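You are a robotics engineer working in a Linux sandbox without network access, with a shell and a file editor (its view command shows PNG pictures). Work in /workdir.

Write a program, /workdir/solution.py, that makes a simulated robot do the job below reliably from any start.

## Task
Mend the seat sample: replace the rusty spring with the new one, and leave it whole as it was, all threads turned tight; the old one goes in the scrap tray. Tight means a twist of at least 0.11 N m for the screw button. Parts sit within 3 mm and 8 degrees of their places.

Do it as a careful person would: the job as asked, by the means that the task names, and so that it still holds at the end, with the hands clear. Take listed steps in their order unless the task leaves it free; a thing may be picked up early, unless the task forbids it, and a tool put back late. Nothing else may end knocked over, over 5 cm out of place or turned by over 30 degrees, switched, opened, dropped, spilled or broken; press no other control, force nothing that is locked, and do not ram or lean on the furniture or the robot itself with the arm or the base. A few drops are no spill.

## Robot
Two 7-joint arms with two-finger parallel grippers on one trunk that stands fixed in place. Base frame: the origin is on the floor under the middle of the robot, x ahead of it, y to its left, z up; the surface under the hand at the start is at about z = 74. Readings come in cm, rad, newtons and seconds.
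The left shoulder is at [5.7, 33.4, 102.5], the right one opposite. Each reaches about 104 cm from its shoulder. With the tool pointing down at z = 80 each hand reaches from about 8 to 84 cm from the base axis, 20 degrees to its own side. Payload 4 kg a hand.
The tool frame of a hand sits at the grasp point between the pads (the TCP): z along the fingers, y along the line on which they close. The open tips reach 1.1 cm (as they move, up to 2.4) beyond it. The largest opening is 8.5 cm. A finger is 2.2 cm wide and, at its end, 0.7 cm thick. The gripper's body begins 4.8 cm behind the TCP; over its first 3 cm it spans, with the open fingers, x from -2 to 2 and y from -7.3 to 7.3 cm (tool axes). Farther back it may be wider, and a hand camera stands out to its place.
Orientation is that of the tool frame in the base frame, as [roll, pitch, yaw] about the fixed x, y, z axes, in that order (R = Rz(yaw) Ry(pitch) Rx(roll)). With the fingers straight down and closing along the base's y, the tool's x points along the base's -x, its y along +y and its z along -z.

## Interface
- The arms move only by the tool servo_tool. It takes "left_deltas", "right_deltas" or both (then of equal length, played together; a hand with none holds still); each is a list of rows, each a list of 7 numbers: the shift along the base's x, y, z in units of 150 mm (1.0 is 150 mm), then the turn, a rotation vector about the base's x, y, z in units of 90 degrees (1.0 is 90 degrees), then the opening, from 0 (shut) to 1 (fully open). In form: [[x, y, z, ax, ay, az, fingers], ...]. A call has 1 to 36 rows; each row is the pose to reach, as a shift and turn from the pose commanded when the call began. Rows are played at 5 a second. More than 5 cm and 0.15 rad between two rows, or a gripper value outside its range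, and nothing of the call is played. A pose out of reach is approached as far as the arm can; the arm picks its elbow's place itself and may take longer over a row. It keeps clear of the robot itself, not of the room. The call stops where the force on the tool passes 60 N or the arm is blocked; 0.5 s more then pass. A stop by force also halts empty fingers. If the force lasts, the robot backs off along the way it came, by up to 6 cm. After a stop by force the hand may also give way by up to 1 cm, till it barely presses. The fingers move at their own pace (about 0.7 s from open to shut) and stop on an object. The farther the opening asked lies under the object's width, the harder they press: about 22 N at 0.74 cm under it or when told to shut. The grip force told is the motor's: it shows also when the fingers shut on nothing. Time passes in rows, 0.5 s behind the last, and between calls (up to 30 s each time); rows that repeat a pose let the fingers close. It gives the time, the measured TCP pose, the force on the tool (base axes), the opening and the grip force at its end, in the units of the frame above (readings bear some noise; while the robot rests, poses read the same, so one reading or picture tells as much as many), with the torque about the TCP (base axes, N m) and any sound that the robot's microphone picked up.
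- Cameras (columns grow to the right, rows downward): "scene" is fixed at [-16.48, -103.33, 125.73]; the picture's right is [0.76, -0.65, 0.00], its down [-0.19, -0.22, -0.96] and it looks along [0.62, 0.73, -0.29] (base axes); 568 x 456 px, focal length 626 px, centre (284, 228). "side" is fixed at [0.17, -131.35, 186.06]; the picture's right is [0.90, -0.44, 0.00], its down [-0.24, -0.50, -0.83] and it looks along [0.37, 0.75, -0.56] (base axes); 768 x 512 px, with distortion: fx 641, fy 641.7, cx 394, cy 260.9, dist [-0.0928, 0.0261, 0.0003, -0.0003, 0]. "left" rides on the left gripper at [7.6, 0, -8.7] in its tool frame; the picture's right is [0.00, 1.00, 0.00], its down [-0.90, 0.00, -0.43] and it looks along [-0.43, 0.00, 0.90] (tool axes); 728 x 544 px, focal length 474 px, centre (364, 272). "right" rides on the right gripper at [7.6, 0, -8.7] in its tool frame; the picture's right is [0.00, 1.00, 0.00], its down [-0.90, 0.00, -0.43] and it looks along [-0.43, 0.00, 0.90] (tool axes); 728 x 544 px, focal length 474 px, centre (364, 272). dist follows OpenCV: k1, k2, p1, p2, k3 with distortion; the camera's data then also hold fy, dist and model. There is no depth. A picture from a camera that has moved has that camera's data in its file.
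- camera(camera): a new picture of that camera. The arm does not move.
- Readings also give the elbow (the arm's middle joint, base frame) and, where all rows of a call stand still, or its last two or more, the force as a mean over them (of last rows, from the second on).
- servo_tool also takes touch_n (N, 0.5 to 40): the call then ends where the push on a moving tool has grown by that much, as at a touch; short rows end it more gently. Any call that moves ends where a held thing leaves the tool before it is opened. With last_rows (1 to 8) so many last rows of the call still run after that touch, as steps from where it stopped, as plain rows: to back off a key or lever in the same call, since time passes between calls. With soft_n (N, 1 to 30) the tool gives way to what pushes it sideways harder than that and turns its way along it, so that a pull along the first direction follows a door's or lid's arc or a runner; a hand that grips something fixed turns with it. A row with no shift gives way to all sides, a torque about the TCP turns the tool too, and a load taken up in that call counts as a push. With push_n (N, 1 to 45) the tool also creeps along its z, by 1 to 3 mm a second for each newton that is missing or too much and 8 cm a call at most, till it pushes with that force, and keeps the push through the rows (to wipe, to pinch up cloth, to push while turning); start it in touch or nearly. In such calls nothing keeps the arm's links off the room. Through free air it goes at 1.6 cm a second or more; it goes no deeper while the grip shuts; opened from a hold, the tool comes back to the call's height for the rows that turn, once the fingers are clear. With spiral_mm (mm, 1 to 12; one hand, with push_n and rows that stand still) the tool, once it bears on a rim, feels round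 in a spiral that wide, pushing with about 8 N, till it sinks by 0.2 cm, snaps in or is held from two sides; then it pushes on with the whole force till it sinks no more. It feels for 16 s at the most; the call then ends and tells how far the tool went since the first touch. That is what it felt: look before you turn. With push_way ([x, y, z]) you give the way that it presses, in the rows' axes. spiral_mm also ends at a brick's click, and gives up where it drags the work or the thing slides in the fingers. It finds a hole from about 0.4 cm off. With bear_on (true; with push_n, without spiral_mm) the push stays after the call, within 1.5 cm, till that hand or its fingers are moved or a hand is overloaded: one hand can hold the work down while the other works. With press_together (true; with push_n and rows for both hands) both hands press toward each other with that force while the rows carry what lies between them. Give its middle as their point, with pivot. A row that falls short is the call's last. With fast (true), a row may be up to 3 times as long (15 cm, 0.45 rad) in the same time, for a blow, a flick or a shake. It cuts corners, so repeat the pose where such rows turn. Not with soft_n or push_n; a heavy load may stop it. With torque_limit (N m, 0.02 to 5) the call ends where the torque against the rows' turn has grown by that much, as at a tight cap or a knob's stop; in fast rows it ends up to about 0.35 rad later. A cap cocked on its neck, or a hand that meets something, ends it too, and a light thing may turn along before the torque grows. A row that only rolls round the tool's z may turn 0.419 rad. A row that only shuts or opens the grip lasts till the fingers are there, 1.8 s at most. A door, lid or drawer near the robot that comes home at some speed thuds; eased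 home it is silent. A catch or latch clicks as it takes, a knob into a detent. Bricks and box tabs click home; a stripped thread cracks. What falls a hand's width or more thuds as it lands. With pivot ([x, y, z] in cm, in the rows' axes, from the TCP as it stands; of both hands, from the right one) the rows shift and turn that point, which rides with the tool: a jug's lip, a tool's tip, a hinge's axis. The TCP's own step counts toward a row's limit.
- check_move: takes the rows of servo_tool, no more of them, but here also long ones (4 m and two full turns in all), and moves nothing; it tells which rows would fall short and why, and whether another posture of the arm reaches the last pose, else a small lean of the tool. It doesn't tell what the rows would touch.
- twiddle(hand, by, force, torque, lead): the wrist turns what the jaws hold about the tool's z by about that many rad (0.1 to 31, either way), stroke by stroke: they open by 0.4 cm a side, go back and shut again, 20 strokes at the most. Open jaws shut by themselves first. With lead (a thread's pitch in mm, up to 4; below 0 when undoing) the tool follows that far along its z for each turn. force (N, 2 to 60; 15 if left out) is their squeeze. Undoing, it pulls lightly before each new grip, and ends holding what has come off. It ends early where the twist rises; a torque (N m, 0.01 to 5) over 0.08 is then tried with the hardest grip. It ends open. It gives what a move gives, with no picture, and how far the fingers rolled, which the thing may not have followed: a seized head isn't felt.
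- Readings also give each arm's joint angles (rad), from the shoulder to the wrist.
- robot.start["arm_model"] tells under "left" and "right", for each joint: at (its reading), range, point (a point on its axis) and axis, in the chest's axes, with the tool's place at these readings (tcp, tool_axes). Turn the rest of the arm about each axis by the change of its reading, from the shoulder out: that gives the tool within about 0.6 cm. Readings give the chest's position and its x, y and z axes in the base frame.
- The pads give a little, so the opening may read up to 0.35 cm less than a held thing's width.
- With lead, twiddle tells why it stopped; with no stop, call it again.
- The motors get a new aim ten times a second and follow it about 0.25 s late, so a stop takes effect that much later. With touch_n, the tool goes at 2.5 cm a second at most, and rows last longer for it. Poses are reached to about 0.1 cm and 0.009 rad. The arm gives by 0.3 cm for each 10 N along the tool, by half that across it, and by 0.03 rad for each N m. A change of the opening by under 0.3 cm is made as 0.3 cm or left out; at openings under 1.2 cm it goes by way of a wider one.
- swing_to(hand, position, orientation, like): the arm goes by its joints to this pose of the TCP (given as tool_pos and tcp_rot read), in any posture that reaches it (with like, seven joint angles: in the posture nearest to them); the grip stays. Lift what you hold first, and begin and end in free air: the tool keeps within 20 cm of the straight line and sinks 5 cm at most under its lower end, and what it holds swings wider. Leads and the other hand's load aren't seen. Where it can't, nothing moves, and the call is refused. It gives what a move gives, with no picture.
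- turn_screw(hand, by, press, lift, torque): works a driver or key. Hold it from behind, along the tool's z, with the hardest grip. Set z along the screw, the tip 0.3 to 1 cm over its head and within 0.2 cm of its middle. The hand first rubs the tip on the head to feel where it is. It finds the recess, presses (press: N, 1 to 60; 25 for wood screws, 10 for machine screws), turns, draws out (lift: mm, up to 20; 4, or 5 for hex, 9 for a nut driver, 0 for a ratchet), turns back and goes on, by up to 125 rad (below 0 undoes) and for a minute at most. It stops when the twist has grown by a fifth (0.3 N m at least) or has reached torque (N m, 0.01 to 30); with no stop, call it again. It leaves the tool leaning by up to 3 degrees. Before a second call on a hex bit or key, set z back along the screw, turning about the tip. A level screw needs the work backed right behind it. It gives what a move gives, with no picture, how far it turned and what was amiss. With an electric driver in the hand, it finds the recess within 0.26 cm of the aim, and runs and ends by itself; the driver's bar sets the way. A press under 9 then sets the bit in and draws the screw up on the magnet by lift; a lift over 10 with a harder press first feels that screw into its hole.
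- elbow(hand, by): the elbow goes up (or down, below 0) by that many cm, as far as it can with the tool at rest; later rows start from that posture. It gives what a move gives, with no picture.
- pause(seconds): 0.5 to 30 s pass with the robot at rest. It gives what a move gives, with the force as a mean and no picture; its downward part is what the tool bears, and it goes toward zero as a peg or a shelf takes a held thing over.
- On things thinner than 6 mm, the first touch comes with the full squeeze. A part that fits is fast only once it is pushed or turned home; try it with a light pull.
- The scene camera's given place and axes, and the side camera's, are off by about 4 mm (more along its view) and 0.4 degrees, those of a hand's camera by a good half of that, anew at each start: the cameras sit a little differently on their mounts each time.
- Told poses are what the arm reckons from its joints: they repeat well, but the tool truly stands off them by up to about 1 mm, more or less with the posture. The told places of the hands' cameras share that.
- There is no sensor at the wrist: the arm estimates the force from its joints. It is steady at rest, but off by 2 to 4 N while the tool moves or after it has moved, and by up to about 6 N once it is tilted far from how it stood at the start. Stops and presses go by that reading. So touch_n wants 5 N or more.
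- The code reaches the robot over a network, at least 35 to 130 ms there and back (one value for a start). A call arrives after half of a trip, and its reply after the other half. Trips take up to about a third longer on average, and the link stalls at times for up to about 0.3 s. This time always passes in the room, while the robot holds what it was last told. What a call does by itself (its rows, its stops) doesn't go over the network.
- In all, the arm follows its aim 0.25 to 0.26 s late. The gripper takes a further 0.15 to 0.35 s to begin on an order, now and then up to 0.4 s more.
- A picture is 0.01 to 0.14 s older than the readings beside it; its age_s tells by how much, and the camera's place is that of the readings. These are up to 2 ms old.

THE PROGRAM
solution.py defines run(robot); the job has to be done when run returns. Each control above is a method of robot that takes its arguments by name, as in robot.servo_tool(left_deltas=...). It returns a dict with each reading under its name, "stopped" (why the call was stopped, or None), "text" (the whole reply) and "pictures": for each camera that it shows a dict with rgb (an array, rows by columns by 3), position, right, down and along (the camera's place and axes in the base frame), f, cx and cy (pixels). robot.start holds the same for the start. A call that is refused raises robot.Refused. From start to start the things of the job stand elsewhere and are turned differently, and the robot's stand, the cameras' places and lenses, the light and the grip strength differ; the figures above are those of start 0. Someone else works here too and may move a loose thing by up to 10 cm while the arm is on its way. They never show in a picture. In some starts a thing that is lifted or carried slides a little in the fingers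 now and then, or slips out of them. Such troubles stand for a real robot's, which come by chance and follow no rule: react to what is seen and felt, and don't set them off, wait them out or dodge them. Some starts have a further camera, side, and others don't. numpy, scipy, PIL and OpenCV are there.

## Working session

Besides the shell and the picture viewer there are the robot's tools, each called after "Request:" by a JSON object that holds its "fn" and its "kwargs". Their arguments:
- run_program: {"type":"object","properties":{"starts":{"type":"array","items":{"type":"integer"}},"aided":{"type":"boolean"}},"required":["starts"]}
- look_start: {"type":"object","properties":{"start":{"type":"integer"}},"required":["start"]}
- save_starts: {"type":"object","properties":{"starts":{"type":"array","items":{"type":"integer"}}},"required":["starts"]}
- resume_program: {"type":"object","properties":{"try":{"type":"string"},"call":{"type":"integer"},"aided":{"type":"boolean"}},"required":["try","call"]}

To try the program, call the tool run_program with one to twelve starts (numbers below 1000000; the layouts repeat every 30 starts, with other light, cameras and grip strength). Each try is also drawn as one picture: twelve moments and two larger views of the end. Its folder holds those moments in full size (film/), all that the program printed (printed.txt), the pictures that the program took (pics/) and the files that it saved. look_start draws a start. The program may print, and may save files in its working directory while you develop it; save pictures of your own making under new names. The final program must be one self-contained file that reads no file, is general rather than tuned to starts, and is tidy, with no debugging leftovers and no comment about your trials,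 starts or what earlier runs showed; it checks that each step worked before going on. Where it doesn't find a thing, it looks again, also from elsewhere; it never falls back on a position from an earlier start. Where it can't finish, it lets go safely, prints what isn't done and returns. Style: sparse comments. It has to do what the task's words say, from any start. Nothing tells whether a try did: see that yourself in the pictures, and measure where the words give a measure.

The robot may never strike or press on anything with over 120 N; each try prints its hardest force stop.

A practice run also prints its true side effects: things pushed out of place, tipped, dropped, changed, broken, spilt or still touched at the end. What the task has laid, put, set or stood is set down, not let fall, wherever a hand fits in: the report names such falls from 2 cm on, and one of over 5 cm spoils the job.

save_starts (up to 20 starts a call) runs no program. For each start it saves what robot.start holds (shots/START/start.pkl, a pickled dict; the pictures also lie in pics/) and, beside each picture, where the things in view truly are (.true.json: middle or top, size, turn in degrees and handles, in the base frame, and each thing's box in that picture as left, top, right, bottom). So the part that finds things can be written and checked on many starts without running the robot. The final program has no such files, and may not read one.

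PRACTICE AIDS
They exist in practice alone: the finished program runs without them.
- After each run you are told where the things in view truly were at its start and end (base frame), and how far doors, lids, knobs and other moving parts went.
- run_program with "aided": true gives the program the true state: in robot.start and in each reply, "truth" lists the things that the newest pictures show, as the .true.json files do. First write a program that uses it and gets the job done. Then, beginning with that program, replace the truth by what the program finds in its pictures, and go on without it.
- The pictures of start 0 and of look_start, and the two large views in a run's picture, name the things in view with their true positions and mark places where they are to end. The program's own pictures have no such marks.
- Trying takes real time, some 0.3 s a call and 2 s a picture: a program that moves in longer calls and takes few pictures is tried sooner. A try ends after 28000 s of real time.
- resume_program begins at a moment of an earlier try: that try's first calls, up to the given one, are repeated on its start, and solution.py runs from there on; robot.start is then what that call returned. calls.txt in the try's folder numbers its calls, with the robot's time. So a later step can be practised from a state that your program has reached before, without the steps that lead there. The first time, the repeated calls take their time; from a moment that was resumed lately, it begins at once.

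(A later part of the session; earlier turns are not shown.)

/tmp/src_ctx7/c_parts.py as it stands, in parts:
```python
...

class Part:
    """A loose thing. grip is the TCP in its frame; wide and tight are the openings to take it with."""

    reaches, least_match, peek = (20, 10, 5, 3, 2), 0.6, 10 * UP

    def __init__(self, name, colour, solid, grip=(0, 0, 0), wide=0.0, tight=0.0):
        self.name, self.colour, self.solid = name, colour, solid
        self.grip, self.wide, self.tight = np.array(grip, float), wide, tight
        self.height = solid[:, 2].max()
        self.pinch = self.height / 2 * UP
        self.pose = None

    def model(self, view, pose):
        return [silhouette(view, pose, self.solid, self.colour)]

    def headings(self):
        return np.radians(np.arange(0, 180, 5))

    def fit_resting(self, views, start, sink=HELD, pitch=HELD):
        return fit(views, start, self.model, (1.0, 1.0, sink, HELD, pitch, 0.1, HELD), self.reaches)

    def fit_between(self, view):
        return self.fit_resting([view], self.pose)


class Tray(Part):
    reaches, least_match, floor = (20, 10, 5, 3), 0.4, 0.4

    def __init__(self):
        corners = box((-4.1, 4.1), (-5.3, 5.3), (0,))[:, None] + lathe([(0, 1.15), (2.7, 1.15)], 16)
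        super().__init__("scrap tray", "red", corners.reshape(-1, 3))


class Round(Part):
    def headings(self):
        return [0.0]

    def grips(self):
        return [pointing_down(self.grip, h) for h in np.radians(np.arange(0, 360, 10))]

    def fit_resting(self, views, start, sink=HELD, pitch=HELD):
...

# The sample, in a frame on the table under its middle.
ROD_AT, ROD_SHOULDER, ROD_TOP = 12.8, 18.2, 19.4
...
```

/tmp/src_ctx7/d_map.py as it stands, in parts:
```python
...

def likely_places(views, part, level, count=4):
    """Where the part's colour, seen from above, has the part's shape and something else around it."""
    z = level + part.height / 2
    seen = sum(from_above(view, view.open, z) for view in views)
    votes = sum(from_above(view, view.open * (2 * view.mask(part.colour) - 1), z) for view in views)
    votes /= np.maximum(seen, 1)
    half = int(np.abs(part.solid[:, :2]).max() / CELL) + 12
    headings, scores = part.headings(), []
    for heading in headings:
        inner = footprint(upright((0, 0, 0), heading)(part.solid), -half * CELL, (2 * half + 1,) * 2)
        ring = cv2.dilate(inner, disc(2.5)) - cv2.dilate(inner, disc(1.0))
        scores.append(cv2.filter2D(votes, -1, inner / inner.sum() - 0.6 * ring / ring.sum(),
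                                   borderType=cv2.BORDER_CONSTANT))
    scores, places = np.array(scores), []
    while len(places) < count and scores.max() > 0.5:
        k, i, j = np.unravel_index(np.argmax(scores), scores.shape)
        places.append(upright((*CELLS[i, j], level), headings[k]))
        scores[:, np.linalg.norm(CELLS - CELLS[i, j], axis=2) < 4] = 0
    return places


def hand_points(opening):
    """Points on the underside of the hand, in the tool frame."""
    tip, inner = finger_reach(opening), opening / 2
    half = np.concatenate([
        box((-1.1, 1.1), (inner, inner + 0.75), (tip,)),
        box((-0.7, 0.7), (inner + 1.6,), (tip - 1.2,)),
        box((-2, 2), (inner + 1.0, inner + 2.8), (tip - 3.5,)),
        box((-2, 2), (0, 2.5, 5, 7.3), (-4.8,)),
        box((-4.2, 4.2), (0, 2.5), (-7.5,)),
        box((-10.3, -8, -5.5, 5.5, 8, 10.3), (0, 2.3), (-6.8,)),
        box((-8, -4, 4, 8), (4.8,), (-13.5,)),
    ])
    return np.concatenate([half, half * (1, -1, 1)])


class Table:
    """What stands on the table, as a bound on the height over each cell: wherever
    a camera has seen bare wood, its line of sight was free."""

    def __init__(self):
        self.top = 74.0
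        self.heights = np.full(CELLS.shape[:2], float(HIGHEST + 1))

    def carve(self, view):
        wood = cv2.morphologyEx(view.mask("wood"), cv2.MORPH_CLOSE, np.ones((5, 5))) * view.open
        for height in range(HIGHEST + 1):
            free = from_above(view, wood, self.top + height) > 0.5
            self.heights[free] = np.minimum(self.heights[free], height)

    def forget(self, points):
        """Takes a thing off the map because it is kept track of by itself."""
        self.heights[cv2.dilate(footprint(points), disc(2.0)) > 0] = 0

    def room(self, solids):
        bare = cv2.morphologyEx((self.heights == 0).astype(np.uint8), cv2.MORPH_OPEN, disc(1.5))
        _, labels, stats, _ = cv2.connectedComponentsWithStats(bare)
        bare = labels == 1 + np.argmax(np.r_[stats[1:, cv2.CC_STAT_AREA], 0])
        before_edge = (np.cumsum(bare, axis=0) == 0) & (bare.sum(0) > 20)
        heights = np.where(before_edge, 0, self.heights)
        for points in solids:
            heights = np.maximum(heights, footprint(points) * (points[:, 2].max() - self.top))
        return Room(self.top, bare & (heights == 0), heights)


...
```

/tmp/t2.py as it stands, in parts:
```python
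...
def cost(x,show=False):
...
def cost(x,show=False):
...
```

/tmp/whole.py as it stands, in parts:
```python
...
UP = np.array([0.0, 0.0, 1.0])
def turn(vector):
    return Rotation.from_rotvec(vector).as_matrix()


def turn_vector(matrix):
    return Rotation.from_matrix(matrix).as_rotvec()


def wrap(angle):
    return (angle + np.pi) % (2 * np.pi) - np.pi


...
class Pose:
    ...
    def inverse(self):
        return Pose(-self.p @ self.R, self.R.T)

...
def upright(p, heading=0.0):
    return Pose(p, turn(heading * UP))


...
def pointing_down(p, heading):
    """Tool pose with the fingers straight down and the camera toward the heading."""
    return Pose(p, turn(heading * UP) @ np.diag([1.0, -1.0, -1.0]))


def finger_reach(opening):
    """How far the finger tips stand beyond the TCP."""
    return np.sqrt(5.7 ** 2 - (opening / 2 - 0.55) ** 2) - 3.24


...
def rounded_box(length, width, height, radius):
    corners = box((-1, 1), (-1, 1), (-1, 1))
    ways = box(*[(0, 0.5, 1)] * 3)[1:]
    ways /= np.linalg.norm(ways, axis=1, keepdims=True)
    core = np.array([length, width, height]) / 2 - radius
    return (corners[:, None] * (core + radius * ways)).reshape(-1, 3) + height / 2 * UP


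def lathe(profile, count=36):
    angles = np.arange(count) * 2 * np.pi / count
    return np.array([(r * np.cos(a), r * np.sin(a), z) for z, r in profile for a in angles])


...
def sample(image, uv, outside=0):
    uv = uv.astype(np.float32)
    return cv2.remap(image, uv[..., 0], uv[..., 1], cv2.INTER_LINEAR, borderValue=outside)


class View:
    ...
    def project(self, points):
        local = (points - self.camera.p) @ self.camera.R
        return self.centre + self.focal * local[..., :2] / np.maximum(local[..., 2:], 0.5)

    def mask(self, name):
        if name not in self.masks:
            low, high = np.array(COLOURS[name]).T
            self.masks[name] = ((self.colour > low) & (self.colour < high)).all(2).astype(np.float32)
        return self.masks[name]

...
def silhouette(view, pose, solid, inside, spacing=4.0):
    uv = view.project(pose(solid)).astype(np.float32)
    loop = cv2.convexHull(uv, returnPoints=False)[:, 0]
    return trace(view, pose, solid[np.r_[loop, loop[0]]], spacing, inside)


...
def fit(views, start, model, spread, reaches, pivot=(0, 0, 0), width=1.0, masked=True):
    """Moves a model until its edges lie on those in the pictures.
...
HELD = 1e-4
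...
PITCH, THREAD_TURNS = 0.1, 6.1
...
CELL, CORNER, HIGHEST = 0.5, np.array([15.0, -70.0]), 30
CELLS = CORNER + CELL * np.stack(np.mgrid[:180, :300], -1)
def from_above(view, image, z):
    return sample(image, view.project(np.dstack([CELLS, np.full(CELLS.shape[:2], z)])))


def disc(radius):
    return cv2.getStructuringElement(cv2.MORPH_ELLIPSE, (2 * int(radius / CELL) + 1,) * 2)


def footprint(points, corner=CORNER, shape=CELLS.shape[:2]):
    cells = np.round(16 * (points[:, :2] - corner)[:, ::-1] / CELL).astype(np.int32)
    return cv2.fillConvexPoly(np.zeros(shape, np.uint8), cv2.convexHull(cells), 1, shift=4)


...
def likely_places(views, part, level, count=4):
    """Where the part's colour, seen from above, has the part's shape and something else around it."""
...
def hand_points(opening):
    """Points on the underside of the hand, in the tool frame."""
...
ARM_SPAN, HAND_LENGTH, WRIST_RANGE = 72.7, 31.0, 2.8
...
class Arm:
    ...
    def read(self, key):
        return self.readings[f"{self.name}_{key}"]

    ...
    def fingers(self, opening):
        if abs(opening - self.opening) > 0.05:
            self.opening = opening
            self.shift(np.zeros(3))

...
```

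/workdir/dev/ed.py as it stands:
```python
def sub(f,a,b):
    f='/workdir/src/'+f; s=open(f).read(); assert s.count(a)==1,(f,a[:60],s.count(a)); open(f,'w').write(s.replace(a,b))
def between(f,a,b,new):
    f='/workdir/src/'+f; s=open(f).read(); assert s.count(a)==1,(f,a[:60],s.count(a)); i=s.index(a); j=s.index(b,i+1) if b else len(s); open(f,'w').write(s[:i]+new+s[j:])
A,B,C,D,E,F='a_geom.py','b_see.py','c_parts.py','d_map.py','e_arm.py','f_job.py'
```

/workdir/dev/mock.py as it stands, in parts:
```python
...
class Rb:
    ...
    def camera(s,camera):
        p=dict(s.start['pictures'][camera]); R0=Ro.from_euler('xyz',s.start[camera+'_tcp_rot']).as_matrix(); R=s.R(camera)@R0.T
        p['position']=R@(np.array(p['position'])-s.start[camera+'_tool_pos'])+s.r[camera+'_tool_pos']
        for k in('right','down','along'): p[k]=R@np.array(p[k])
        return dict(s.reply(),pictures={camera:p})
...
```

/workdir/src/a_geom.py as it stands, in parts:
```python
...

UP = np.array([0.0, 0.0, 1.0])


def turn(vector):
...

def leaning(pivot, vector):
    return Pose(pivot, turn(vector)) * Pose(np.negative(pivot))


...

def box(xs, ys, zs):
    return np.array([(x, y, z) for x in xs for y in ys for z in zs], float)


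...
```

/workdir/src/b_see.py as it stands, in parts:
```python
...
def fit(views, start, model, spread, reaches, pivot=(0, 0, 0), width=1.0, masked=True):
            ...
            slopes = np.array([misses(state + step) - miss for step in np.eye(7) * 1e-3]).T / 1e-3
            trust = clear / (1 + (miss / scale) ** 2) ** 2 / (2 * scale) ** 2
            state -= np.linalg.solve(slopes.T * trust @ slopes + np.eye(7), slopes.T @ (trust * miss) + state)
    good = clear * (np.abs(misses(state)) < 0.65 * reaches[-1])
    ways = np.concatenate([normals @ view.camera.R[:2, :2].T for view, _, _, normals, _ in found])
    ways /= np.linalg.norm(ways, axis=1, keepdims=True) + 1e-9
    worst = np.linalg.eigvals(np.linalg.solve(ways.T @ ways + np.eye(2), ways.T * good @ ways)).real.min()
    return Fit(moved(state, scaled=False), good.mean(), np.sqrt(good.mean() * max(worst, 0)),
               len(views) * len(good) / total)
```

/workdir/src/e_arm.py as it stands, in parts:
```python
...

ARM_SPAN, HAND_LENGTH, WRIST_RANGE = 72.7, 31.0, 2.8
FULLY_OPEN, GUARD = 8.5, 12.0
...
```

```bash
cd /workdir && cat > /tmp/e1.py <<'E'
exec(open('/workdir/dev/ed.py').read())
sub(A,'''def leaning(pivot, vector):''','''def pitched(angle):
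    return Pose(R=turn((0, angle, 0)))


def leaning(pivot, vector):''')
sub(A,'''def box(xs, ys, zs):''','''def hand_points(opening):
    """Points on the outside of the hand and wrist, in the tool frame."""
    tip, inner = finger_reach(opening), opening / 2
    half = np.concatenate([
        box((-1.1, 1.1), (inner, inner + 0.75), (tip,)),
        box((-0.7, 0.7), (inner + 1.6,), (tip - 1.2,)),
        box((-2, 2), (inner + 1.0, inner + 2.8), (tip - 3.5,)),
        box((-2, 2), (0, 2.5, 5, 7.3), (-4.8,)),
        box((-4.2, 4.2), (0, 2.5), (-7.5,)),
        box((-10.3, -8, -5.5, 5.5, 8, 10.3), (0, 2.3), (-6.8,)),
        box((-8, -4, 4, 8), (4.8,), (-13.5,)),
    ])
    return np.concatenate([half, half * (1, -1, 1), lathe([(-21, 5.5), (-HAND_LENGTH, 8)], 8)])


def raised(tool, opening, floor):
    """The tool pose, lifted by as much as the hand would reach under the floor."""
    return tool + max(0.0, floor + 0.08 - tool(hand_points(opening))[:, 2].min()) * UP


def box(xs, ys, zs):''')
sub(A,'''UP = np.array([0.0, 0.0, 1.0])
''','''UP = np.array([0.0, 0.0, 1.0])
HAND_LENGTH, MOST_LEAN = 31.0, 0.75
''')
between(D,'def hand_points(opening):','class Table:','')
sub(E,'ARM_SPAN, HAND_LENGTH, WRIST_RANGE = 72.7, 31.0, 2.8','ARM_SPAN, WRIST_RANGE = 72.7, 2.8')

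between(C,'class Part:','# The sample, in a frame','''class Part:
    """A loose thing. grip is the TCP in its frame, wide the opening to come with and squeeze how far to shut
    under its width. astray is where a part that has got away was last thought to be."""

    reaches, least_match, peek = (20, 10, 5, 3, 2), 0.6, 10 * UP

    def __init__(self, name, colour, solid, grip=(0, 0, 0), wide=0.0, squeeze=0.75):
        self.name, self.colour, self.solid = name, colour, solid
        self.grip, self.wide, self.squeeze = np.array(grip, float), wide, squeeze
        self.height = solid[:, 2].max()
        self.middle = self.height / 2 * UP
        self.pose, self.astray = None, None

    def lose(self, near):
        self.pose, self.astray = None, near

    def foot(self, pose):
        return pose(self.solid)[:, 2].min()

    def standing(self, vector):
        """The pose in which it stands on the origin, turned by this vector."""
        pose = leaning(self.middle, vector)
        return pose + -self.foot(pose) * UP

    def model(self, view, pose):
        return [silhouette(view, pose, self.solid, self.colour)]

    def headings(self):
        return np.radians(np.arange(0, 180, 5))

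    def fit_resting(self, views, start, sink=HELD, pitch=HELD):
        return fit(views, start, self.model, (1.0, 1.0, sink, HELD, pitch, 0.1, HELD), self.reaches)

    def fit_between(self, view):
        return self.fit_resting([view], self.pose)

    def right_way(self, view, pose):
        return pose


class Tray(Part):
    reaches, least_match, floor = (20, 10, 5, 3), 0.4, 0.4
    walls = [wall * (side, side, 1) for side in (1, -1)
             for wall in (box((4.8, 5.25), (-6.45, 6.45), (0, 2.7)), box((-5.25, 5.25), (6.0, 6.45), (0, 2.7)))]

    def __init__(self):
        corners = box((-4.1, 4.1), (-5.3, 5.3), (0,))[:, None] + lathe([(0, 1.15), (2.7, 1.15)], 16)
        super().__init__("scrap tray", "red", corners.reshape(-1, 3))

    def holds(self, part):
        return (np.abs(self.pose.inverse()(part.pose(part.middle))) < (4.0, 5.0, 4.5)).all()


class Round(Part):
    """core is the point on its axis that comes between the fingers."""

    guesses, tumble = 40, (1, 1, 1, 0.3, 0.3, HELD, HELD)
    attitudes = list(lathe([(0, np.pi / 2)], 8)) + [(np.pi, 0, 0)]

    def headings(self):
        return [0.0]

    def grips(self, pose):
        """Tool poses to take it with, each with a cost. A leaning hand can turn it toward upright."""
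        axis = pose.R[:, 2]
        headings = np.radians(np.arange(0, 360, 10)) if pose.tilt < 0.3 else np.arctan2(*axis[1::-1]) + (0, np.pi)
        for heading in headings:
            ahead = upright(pose(self.core), heading)
            tilt = np.arctan2(axis @ ahead.R[:, 0], axis[2])
            for lean in MOST_LEAN * np.array([0, 0.5, 1, -0.5, -1]):
                left = max(0, abs(wrap(tilt - lean)) - MOST_LEAN)
                tool = ahead * pitched(lean) * pointing_down(self.grip - self.core, 0.0)
                yield tool, 12 * left + 4 * abs(lean) + 0.5 * (lean < 0)

    def hold(self, grip):
        return grip.inverse() * upright((0, 0, 0), np.arctan2(grip.R[0, 1], -grip.R[1, 1]))

    def best_stand(self, hold):
        """How near to upright the hand can stand it: on its foot, its side or its head."""
        tilt = np.arctan2(hold.R[0, 2], -hold.R[2, 2])
        rest = np.pi / 2 * np.ceil((abs(tilt) - MOST_LEAN - 0.2) / (np.pi / 2)) * np.sign(tilt)
        return self.standing((0, np.clip(rest, tilt - MOST_LEAN, tilt + MOST_LEAN), 0))

    def turned_over(self, pose):
        return pose * leaning(self.middle, (np.pi, 0, 0))

    def right_way(self, view, pose):
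        """The pose or its reverse, whichever agrees with the hole that the part has in its foot."""
        sight = pose.inverse()(view.camera.p) - self.middle
        if abs(sight[2]) < 0.5 * np.linalg.norm(sight):
            return pose
        face = self.height * (sight[2] > 0)
        inner, outer = (sample(view.colour[..., 2], view.project(pose(lathe([(face, r) for r in radii], 16)))[None])
                        for radii in ((0, 0.15, 0.3, 0.45), (0.9, 1.1)))
        hole = np.percentile(inner, 10) < np.median(outer) - 0.6
        return self.turned_over(pose) if hole == (sight[2] > 0) else pose

    def like(self, pose, other):
        return self.turned_over(pose) if pose.R[:, 2] @ other.R[:, 2] < -0.5 else pose

    def fit_resting(self, views, start, sink=HELD, pitch=HELD):
        return fit(views, start, self.model, (1.0, 1.0, sink, pitch, pitch, HELD, HELD), self.reaches)

    def slips(self):
        leans = [(0, 0.3, 0), (0, -0.3, 0)] + list(lathe([(0, 0.55)], 8))
        return ([Pose((shift, 0, 0)) for shift in (0.7, -0.7, 1.5, -1.5)]
                + [leaning(self.middle, lean) + (shift, 0, 0) for shift in (0, 0.8, -0.8) for lean in leans])

    def fit_held(self, view, start, opening):
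        """The outline shows a lean only roughly, so a small one is taken for none."""
        fits = [fit([view], start, self.model, (0.5, 0.05, 0.3, lean / 2, lean, HELD, HELD), (32,) + self.reaches,
                    self.middle) for lean in (HELD, 0.15)]
        lean = np.linalg.norm(turn_vector(fits[1].pose.R @ start.R.T))
        return fits[1] if lean > 0.05 and fits[1].match > fits[0].match else fits[0]


class Spring(Round):
    reaches, least_match, core = (20, 10, 6, 4), 0.68, 2.9 * UP

    def __init__(self, name, colour):
        profile = [(5.85 * t, 2.07 + 0.395 * np.sin(np.pi * t) ** 0.64) for t in np.linspace(0, 1, 11)]
        super().__init__(name, colour, lathe(profile), (0, 0, 3.8), 6.8, 0.73)


class RustySpring(Spring):
    def right_way(self, view, pose):
        """As scrap, it may stand on either end."""
        return self.turned_over(pose) if pose.R[2, 2] < -0.5 else pose


class Button(Round):
    core = 0.5 * UP

    def __init__(self, name, end):
        dome = [(1.72 - 0.715 * t * t, 1.55 * t) for t in (1, 0.92, 0.8, 0.6, 0.4, 0.2)]
        super().__init__(name, "yellow", lathe([(0, 1.55)] + dome), (0, 0, 2.65), 4.6, 0.9)
        self.end, self.turns = end, THREAD_TURNS


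class Pad(Part):
    """Held lightly by its middle: a hard squeeze narrows the holes, and a tilted pad wedges on the rods."""

    width, peek = 5.45, np.array([7.0, 0.0, 12.5])
    guesses, tumble = 4, (1, 1, 1, 0.3, 0.1, 0.1, HELD)
    attitudes = [(0.6, 0, 0), (-0.6, 0, 0), (np.pi / 2, 0, 0), (0, 0.25, 0), (0, -0.25, 0)]

    def __init__(self, name, colour, level, height, rounding=0.03):
        super().__init__(name, colour, rounded_box(29.6, self.width, height, rounding), (0, 0, 2.35), 7.0)
        self.level = level

    def grips(self, pose):
        """Tool poses to take it with, each with a cost that grows toward its ends."""
        frame = upright(pose(self.middle), pose.heading) * pitched(np.clip(-np.arcsin(pose.R[2, 0]), -0.5, 0.5))
        depth = -self.foot(frame.inverse() * pose * Pose(R=np.diag([0, 1, 1])))
        for x in (0, 4, -4, 8, -8, 11, -11, 13.3, -13.3):
            place = frame.inverse()(pose(self.middle + (x, 0, 0))) + max(self.grip[2] - depth, depth - 1.6) * UP
            yield frame * pointing_down(place, 0.0), 0.6 * abs(x)

    def hold(self, grip):
        return grip.inverse()

    def best_stand(self, hold):
        """Let go on an edge, it lies down by itself; one that stands on its side is tipped a little."""
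        roll = np.arctan2(hold.R[1, 2], -hold.R[2, 2])
        return self.standing((roll * (0 if abs(roll) < 0.15 else 1 if abs(roll) < 1.1 else 0.72), 0, 0))

    def like(self, pose, other):
        """It is the same whichever way round it lies."""
        if pose.R[2, 2] < 0:
            pose = pose * leaning(self.middle, (np.pi, 0, 0))
        return pose * upright((0, 0, 0), np.pi * (np.cos(pose.heading - 0.5) < 0))

    def fit_resting(self, views, start, sink=HELD, pitch=HELD):
        spread = (1.0, 1.0, sink, HELD, pitch, 0.1, 0.01 if sink == HELD else HELD)
        return fit(views, start, self.model, spread, self.reaches)

    def fit_between(self, view):
        return fit([view], self.pose, self.model, (HELD, 1.0, HELD, HELD, HELD, 0.1, 0.02), self.reaches)

    def slips(self):
        return [leaning(self.middle, (0, sign * angle, 0)) + sign * rise * UP for sign in (1, -1)
                for angle, rise in [(0, 0.5), (0.08, 0), (0.2, 0), (0, 1.0), (0.35, 0)]]

    def fit_held(self, view, start, opening):
        spread = (HELD, 0.1, 0.5, 0.005, 0.1, 0.02, 0.002)
        return fit([view], start, self.model, spread, (32,) + self.reaches, self.middle,
                   min(1.0, (opening - 0.05) / self.width))


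''')
sub(B,'''               len(views) * len(good) / total)''','''               len(good) / total)''')

between(D,'def likely_places(','class Table:','''def likely_places(views, part, levels, count=4, least=0.5, apart=4.0):
    """Where the part's colour, seen from above, has the part's shape and something else around it."""
    half = int(np.abs(part.solid[:, :2]).max() / CELL) + 12
    kernels = []
    for heading in part.headings():
        inner = footprint(upright((0, 0, 0), heading)(part.solid), -half * CELL, (2 * half + 1,) * 2)
        ring = cv2.dilate(inner, disc(2.5)) - cv2.dilate(inner, disc(1.0))
        kernels.append((heading, inner / inner.sum() - 0.6 * ring / ring.sum()))
    scores, stands = np.zeros(CELLS.shape[:2]), np.zeros(CELLS.shape)
    for level in levels:
        z = level + part.height / 2
        seen = sum(from_above(view, view.open, z) for view in views)
        votes = sum(from_above(view, view.open * (2 * view.mask(part.colour) - 1), z) for view in views)
        for heading, kernel in kernels:
            score = cv2.filter2D(votes / np.maximum(seen, 1), -1, kernel, borderType=cv2.BORDER_CONSTANT)
            stands[score > scores] = level, heading
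            scores = np.maximum(scores, score)
    places = []
    while len(places) < count and scores.max() > least:
        cell = np.unravel_index(np.argmax(scores), scores.shape)
        places.append(upright((*CELLS[cell], stands[cell][0]), stands[cell][1]))
        scores[np.linalg.norm(CELLS - CELLS[cell], axis=2) < apart] = 0
    return places


def fallen_fits(views, part, top):
    """Fits of the part at any height over the table and in any attitude, the best first."""
    def ranked(starts):
        fits = [fit(views, start, part.model, part.tumble, part.reaches, part.middle) for start in starts]
        return [found for found in fits if found.seen > 0.4 and found.pose(part.middle)[2] > top - 1]

    fits = ranked(likely_places(views, part, top + np.arange(0, 21.1, 1.5), part.guesses, 0.2, 2.0))
    fits.sort(key=lambda found: -found.sure)
    fits += ranked(upright(found.pose(part.middle) - part.middle, found.pose.heading) * leaning(part.middle, attitude)
                   for found in fits[:part.guesses // 2] for attitude in part.attitudes)
    return sorted(fits, key=lambda found: -found.sure)


''')
sub(D,'''        before_edge = (np.cumsum(bare, axis=0) == 0) & (bare.sum(0) > 20)
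''','''        along_edge = bare.sum(0) > 20
        bare[:int(np.median(np.argmax(bare, axis=0)[along_edge] if along_edge.any() else 0))] = False
        before_edge = (np.cumsum(bare, axis=0) == 0) & along_edge
''')
E
python3 /tmp/e1.py; grep -n "seen" src/*.py | grep -v '"""' | grep -v nowhere
```

```text
src/b_see.py:131:    seen: float = 0.0
src/d_map.py:39:        seen = sum(from_above(view, view.open, z) for view in views)
src/d_map.py:42:            score = cv2.filter2D(votes / np.maximum(seen, 1), -1, kernel, borderType=cv2.BORDER_CONSTANT)
src/d_map.py:57:        return [found for found in fits if found.seen > 0.4 and found.pose(part.middle)[2] > top - 1]
src/f_job.py:160:            if found.sure > (best.sure if best else part.least_match) and found.seen > 0.4 \
src/f_job.py:277:            raise Setback("the table was not felt where it was seen")
```

```bash
cd /workdir && wc src/*.py && cat src/a_geom.py src/b_see.py
```

```text
  116   459  3404 src/a_geom.py
  177  1050  8389 src/b_see.py
  246  1519 11344 src/c_parts.py
  111   582  5211 src/d_map.py
  246  1236 11064 src/e_arm.py
  614  2991 28227 src/f_job.py
 1510  7837 67639 total
"""Mends the seat sample: buttons off, pads off, springs swapped, pads on, buttons tight.

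Lengths are in cm and angles in rad. A part's own frame has its origin in the middle of
its foot, z up and, for long parts, x along its length.
"""
import itertools
from dataclasses import dataclass

import cv2
import numpy as np
from scipy.spatial.transform import Rotation

UP = np.array([0.0, 0.0, 1.0])
HAND_LENGTH, MOST_LEAN = 31.0, 0.75


def turn(vector):
    return Rotation.from_rotvec(vector).as_matrix()


def turn_vector(matrix):
    return Rotation.from_matrix(matrix).as_rotvec()


def wrap(angle):
    return (angle + np.pi) % (2 * np.pi) - np.pi


def ramp(count):
    return np.arange(1, count + 1) / count


class Pose:
    def __init__(self, p=(0, 0, 0), R=np.eye(3)):
        self.p = np.array(p, float)
        self.R = np.array(R, float)

    def __call__(self, points):
        return np.asarray(points, float) @ self.R.T + self.p

    def __mul__(self, other):
        return Pose(self(other.p), self.R @ other.R)

    def __add__(self, shift):
        return Pose(self.p + shift, self.R)

    def inverse(self):
        return Pose(-self.p @ self.R, self.R.T)

    @property
    def heading(self):
        return np.arctan2(self.R[1, 0], self.R[0, 0])

    @property
    def tilt(self):
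        return np.arccos(min(1.0, abs(self.R[2, 2])))


def upright(p, heading=0.0):
    return Pose(p, turn(heading * UP))


def pitched(angle):
    return Pose(R=turn((0, angle, 0)))


def leaning(pivot, vector):
    return Pose(pivot, turn(vector)) * Pose(np.negative(pivot))


def pointing_down(p, heading):
    """Tool pose with the fingers straight down and the camera toward the heading."""
    return Pose(p, turn(heading * UP) @ np.diag([1.0, -1.0, -1.0]))


def finger_reach(opening):
    """How far the finger tips stand beyond the TCP."""
    return np.sqrt(5.7 ** 2 - (opening / 2 - 0.55) ** 2) - 3.24


def hand_points(opening):
    """Points on the outside of the hand and wrist, in the tool frame."""
    tip, inner = finger_reach(opening), opening / 2
    half = np.concatenate([
        box((-1.1, 1.1), (inner, inner + 0.75), (tip,)),
        box((-0.7, 0.7), (inner + 1.6,), (tip - 1.2,)),
        box((-2, 2), (inner + 1.0, inner + 2.8), (tip - 3.5,)),
        box((-2, 2), (0, 2.5, 5, 7.3), (-4.8,)),
        box((-4.2, 4.2), (0, 2.5), (-7.5,)),
        box((-10.3, -8, -5.5, 5.5, 8, 10.3), (0, 2.3), (-6.8,)),
        box((-8, -4, 4, 8), (4.8,), (-13.5,)),
    ])
    return np.concatenate([half, half * (1, -1, 1), lathe([(-21, 5.5), (-HAND_LENGTH, 8)], 8)])


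def raised(tool, opening, floor):
    """The tool pose, lifted by as much as the hand would reach under the floor."""
    return tool + max(0.0, floor + 0.08 - tool(hand_points(opening))[:, 2].min()) * UP


def box(xs, ys, zs):
    return np.array([(x, y, z) for x in xs for y in ys for z in zs], float)


def rounded_box(length, width, height, radius):
    corners = box((-1, 1), (-1, 1), (-1, 1))
    ways = box(*[(0, 0.5, 1)] * 3)[1:]
    ways /= np.linalg.norm(ways, axis=1, keepdims=True)
    core = np.array([length, width, height]) / 2 - radius
    return (corners[:, None] * (core + radius * ways)).reshape(-1, 3) + height / 2 * UP


def lathe(profile, count=36):
    angles = np.arange(count) * 2 * np.pi / count
    return np.array([(r * np.cos(a), r * np.sin(a), z) for z, r in profile for a in angles])


# Colours as ranges of log(red/green), log(blue/green) and brightness, all relative to the table.
COLOURS = {
    "wood": ((-0.12, 0.10), (-0.24, 0.20), (-0.75, 9)),
    "yellow": ((-0.17, 0.14), (-3, -0.33), (-1.4, 9)),
    "pink": ((0.0, 0.32), (0.24, 0.55), (-0.95, 9)),
    "blue": ((-1.2, -0.32), (0.45, 1.1), (-1.3, 9)),
    "green": ((-0.8, -0.28), (-0.25, 0.22), (-1.3, 9)),
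    "grey": ((-0.27, -0.06), (0.20, 0.52), (-1.25, 9)),
    "rust": ((0.16, 0.75), (-0.8, 0.05), (-1.9, 9)),
    "red": ((0.36, 2.0), (-0.08, 0.7), (-2.0, 9)),
}


def log_colour(rgb):
    level = np.log(cv2.GaussianBlur(rgb.astype(np.float32), (0, 0), 0.8) + 2)
    return np.dstack([level[..., 0] - level[..., 1], level[..., 2] - level[..., 1], level[..., 1]])


def table_colour(rgb):
    """The commonest warm colour in the picture."""
    colours = log_colour(rgb)[::3, ::3].reshape(-1, 3)
    middle = np.array([0.2, -0.38, 5.1])
    for spread in (1.0, 0.6, 0.6):
        near = (np.abs(colours - middle) < spread * np.array([0.2, 0.22, 0.9])).all(1)
        if near.any():
            middle = np.median(colours[near], axis=0)
    return middle


def sample(image, uv, outside=0):
    uv = uv.astype(np.float32)
    return cv2.remap(image, uv[..., 0], uv[..., 1], cv2.INTER_LINEAR, borderValue=outside)


class View:
    """A hand camera's picture; mount is the camera's pose in the tool frame."""

    def __init__(self, picture, tool, opening, mount, table):
        self.camera = tool * mount
        self.tool = tool
        self.focal = picture["f"]
        self.centre = np.array([picture["cx"], picture["cy"]]) - 0.5
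        self.rgb = cv2.GaussianBlur(picture["rgb"].astype(np.float32), (0, 0), 0.7)
        self.colour = log_colour(picture["rgb"]) - table
        self.masks = {}
        self.glare = (self.rgb.max(2) > 244).astype(np.float32)
        self.open = np.zeros(self.rgb.shape[:2], np.float32)
        self.open[3:-3, 3:-3] = 1
        inner, tip = opening / 2 - 0.03, finger_reach(opening)
        for side in (1, -1):
            for solid in (box((-1.2, 1.25), (inner, inner + 1.0), (tip + 0.1, tip - 3.9)),
                          box((-0.9, 0.9), (inner + 0.5, inner + 1.8), (tip - 0.6, tip - 4.5)),
                          box((-1.0, 1.6), (inner + 0.3, 8.0), (tip - 3.2, -6.0))):
                self.hide(tool(solid * (1, side, 1)))

    def hide(self, points):
        cv2.fillConvexPoly(self.open, cv2.convexHull(self.project(points).astype(np.int32)), 0)

    def project(self, points):
        local = (points - self.camera.p) @ self.camera.R
        return self.centre + self.focal * local[..., :2] / np.maximum(local[..., 2:], 0.5)

    def mask(self, name):
        if name not in self.masks:
            low, high = np.array(COLOURS[name]).T
            self.masks[name] = ((self.colour > low) & (self.colour < high)).all(2).astype(np.float32)
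        return self.masks[name]

    def nearest_edges(self, uv, normals, reach, inside):
        """Signed distance along each normal to the likeliest edge, and that edge's strength.

        inside names the colour behind the edge, or is "dark" for the darker side, or None.
        """
        steps = np.arange(-reach - 4, reach + 4.1, 0.5)
        lines = uv[:, None] + normals[:, None] * steps[:, None]
        along = normals[:, None, ::-1] * (1, -1)
        profile = np.sqrt(sum(sample(self.rgb, lines + k * along) for k in (-1, 0, 1)) / 3)
        change = profile[:, 10:-6] - profile[:, 6:-10]
        strength = np.maximum(change.sum(2), 0) / 1.7 if inside == "dark" else np.linalg.norm(change, axis=2)
        steps = steps[8:-8]
        score = np.minimum(strength, 1.5 + 0.2 * strength) * np.exp(-0.5 * (steps / reach) ** 2)
        gate = np.ones_like(score)
        if inside in COLOURS:
            match = sample(self.mask(inside), lines)
            maybe = np.maximum(match, 0.5 * sample(self.glare, lines))
            gate = (maybe[:, :-16] + maybe[:, 3:-13]) / 2 * (1 - 0.35 * (match[:, 16:] + match[:, 13:-3]))
        peak = np.zeros(score.shape, bool)
        peak[:, 1:-1] = (strength[:, 1:-1] >= strength[:, :-2]) & (strength[:, 1:-1] > strength[:, 2:])
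        rows, best = np.arange(len(uv)), np.argmax(score * gate * peak, axis=1)
        left, top, right = (strength[rows, np.clip(best + k, 0, len(steps) - 1)] for k in (-1, 0, 1))
        between = 0.25 * (right - left) / np.maximum(2 * top - left - right, 1e-6)
        return steps[best] + np.clip(between, -0.25, 0.25), top * (gate * peak)[rows, best]


@dataclass
class Edges:
    """Points on a model's edges, with the next point along each so that the inside lies to its right."""
    points: np.ndarray
    ahead: np.ndarray
    inside: str

    def in_picture(self, view, pose):
        uv = view.project(pose(self.points))
        normals = (view.project(pose(self.ahead)) - uv)[:, ::-1] * (1, -1)
        return uv, normals / (np.linalg.norm(normals, axis=1, keepdims=True) + 1e-9)


def trace(view, pose, corners, spacing, inside):
    """Edge points at even steps in the picture along the line through the corners."""
    steps = np.diff(view.project(pose(corners)), axis=0)
    run = np.r_[0, np.cumsum(np.linalg.norm(steps, axis=1))]
    count = int(np.clip(run[-1] / spacing, 4, 600))
    at = (np.arange(count) + 0.5) * run[-1] / count
    points, ahead = (np.array([np.interp(at + k, run, c) for c in corners.T]).T for k in (0, 0.3))
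    return Edges(points, ahead, inside)


def silhouette(view, pose, solid, inside, spacing=4.0):
    uv = view.project(pose(solid)).astype(np.float32)
    loop = cv2.convexHull(uv, returnPoints=False)[:, 0]
    return trace(view, pose, solid[np.r_[loop, loop[0]]], spacing, inside)


@dataclass
class Fit:
    """match is the share of the edges in view that were found; sure also needs them to fix every direction."""
    pose: Pose
    match: float = 0.0
    sure: float = 0.0
    seen: float = 0.0


def fit(views, start, model, spread, reaches, pivot=(0, 0, 0), width=1.0, masked=True):
    """Moves a model until its edges lie on those in the pictures.

    model(view, pose) lists its Edges. spread is how far off the start may be: shifts along
    the model's axes, turns about them, and a change of width, the model's scale along y.
    """
    def moved(state, scaled=True):
        x = state * spread
        pose = start * Pose(x[:3] + pivot, turn(x[3:6])) * Pose(np.negative(pivot))
        return pose * Pose(R=np.diag([1, width + x[6], 1])) if scaled else pose

    def misses(state):
        pose = moved(state)
        return np.concatenate([((view.project(pose(points)) - uv) * normals).sum(1)
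                               for view, points, uv, normals, _ in found])

    state = np.zeros(7)
    for reach in reaches:
        found, total, pose = [], 0, moved(state)
        for view in views:
            for edges in model(view, pose):
                uv, normals = edges.in_picture(view, pose)
                keep = np.minimum(*(sample(view.open, (uv + k * normals)[None])[0] for k in (-2, 2))) > 0.99
                keep |= not masked
                total += len(uv)
                if keep.any():
                    uv, normals = uv[keep], normals[keep]
                    offset, strength = view.nearest_edges(uv, normals, reach, edges.inside)
                    found.append((view, edges.points[keep], uv + normals * offset[:, None], normals, strength))
        if not found:
            return Fit(start)
        clear = np.clip(np.concatenate([item[4] for item in found]) / 0.25 - 0.5, 0, 1)
        for scale in np.array([0.5, 0.3, 0.2, 0.15]) * reach + 0.2:
            miss = misses(state)
            slopes = np.array([misses(state + step) - miss for step in np.eye(7) * 1e-3]).T / 1e-3
            trust = clear / (1 + (miss / scale) ** 2) ** 2 / (2 * scale) ** 2
            state -= np.linalg.solve(slopes.T * trust @ slopes + np.eye(7), slopes.T @ (trust * miss) + state)
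    good = clear * (np.abs(misses(state)) < 0.65 * reaches[-1])
    ways = np.concatenate([normals @ view.camera.R[:2, :2].T for view, _, _, normals, _ in found])
    ways /= np.linalg.norm(ways, axis=1, keepdims=True) + 1e-9
    worst = np.linalg.eigvals(np.linalg.solve(ways.T @ ways + np.eye(2), ways.T * good @ ways)).real.min()
    return Fit(moved(state, scaled=False), good.mean(), np.sqrt(good.mean() * max(worst, 0)),
               len(good) / total)
```

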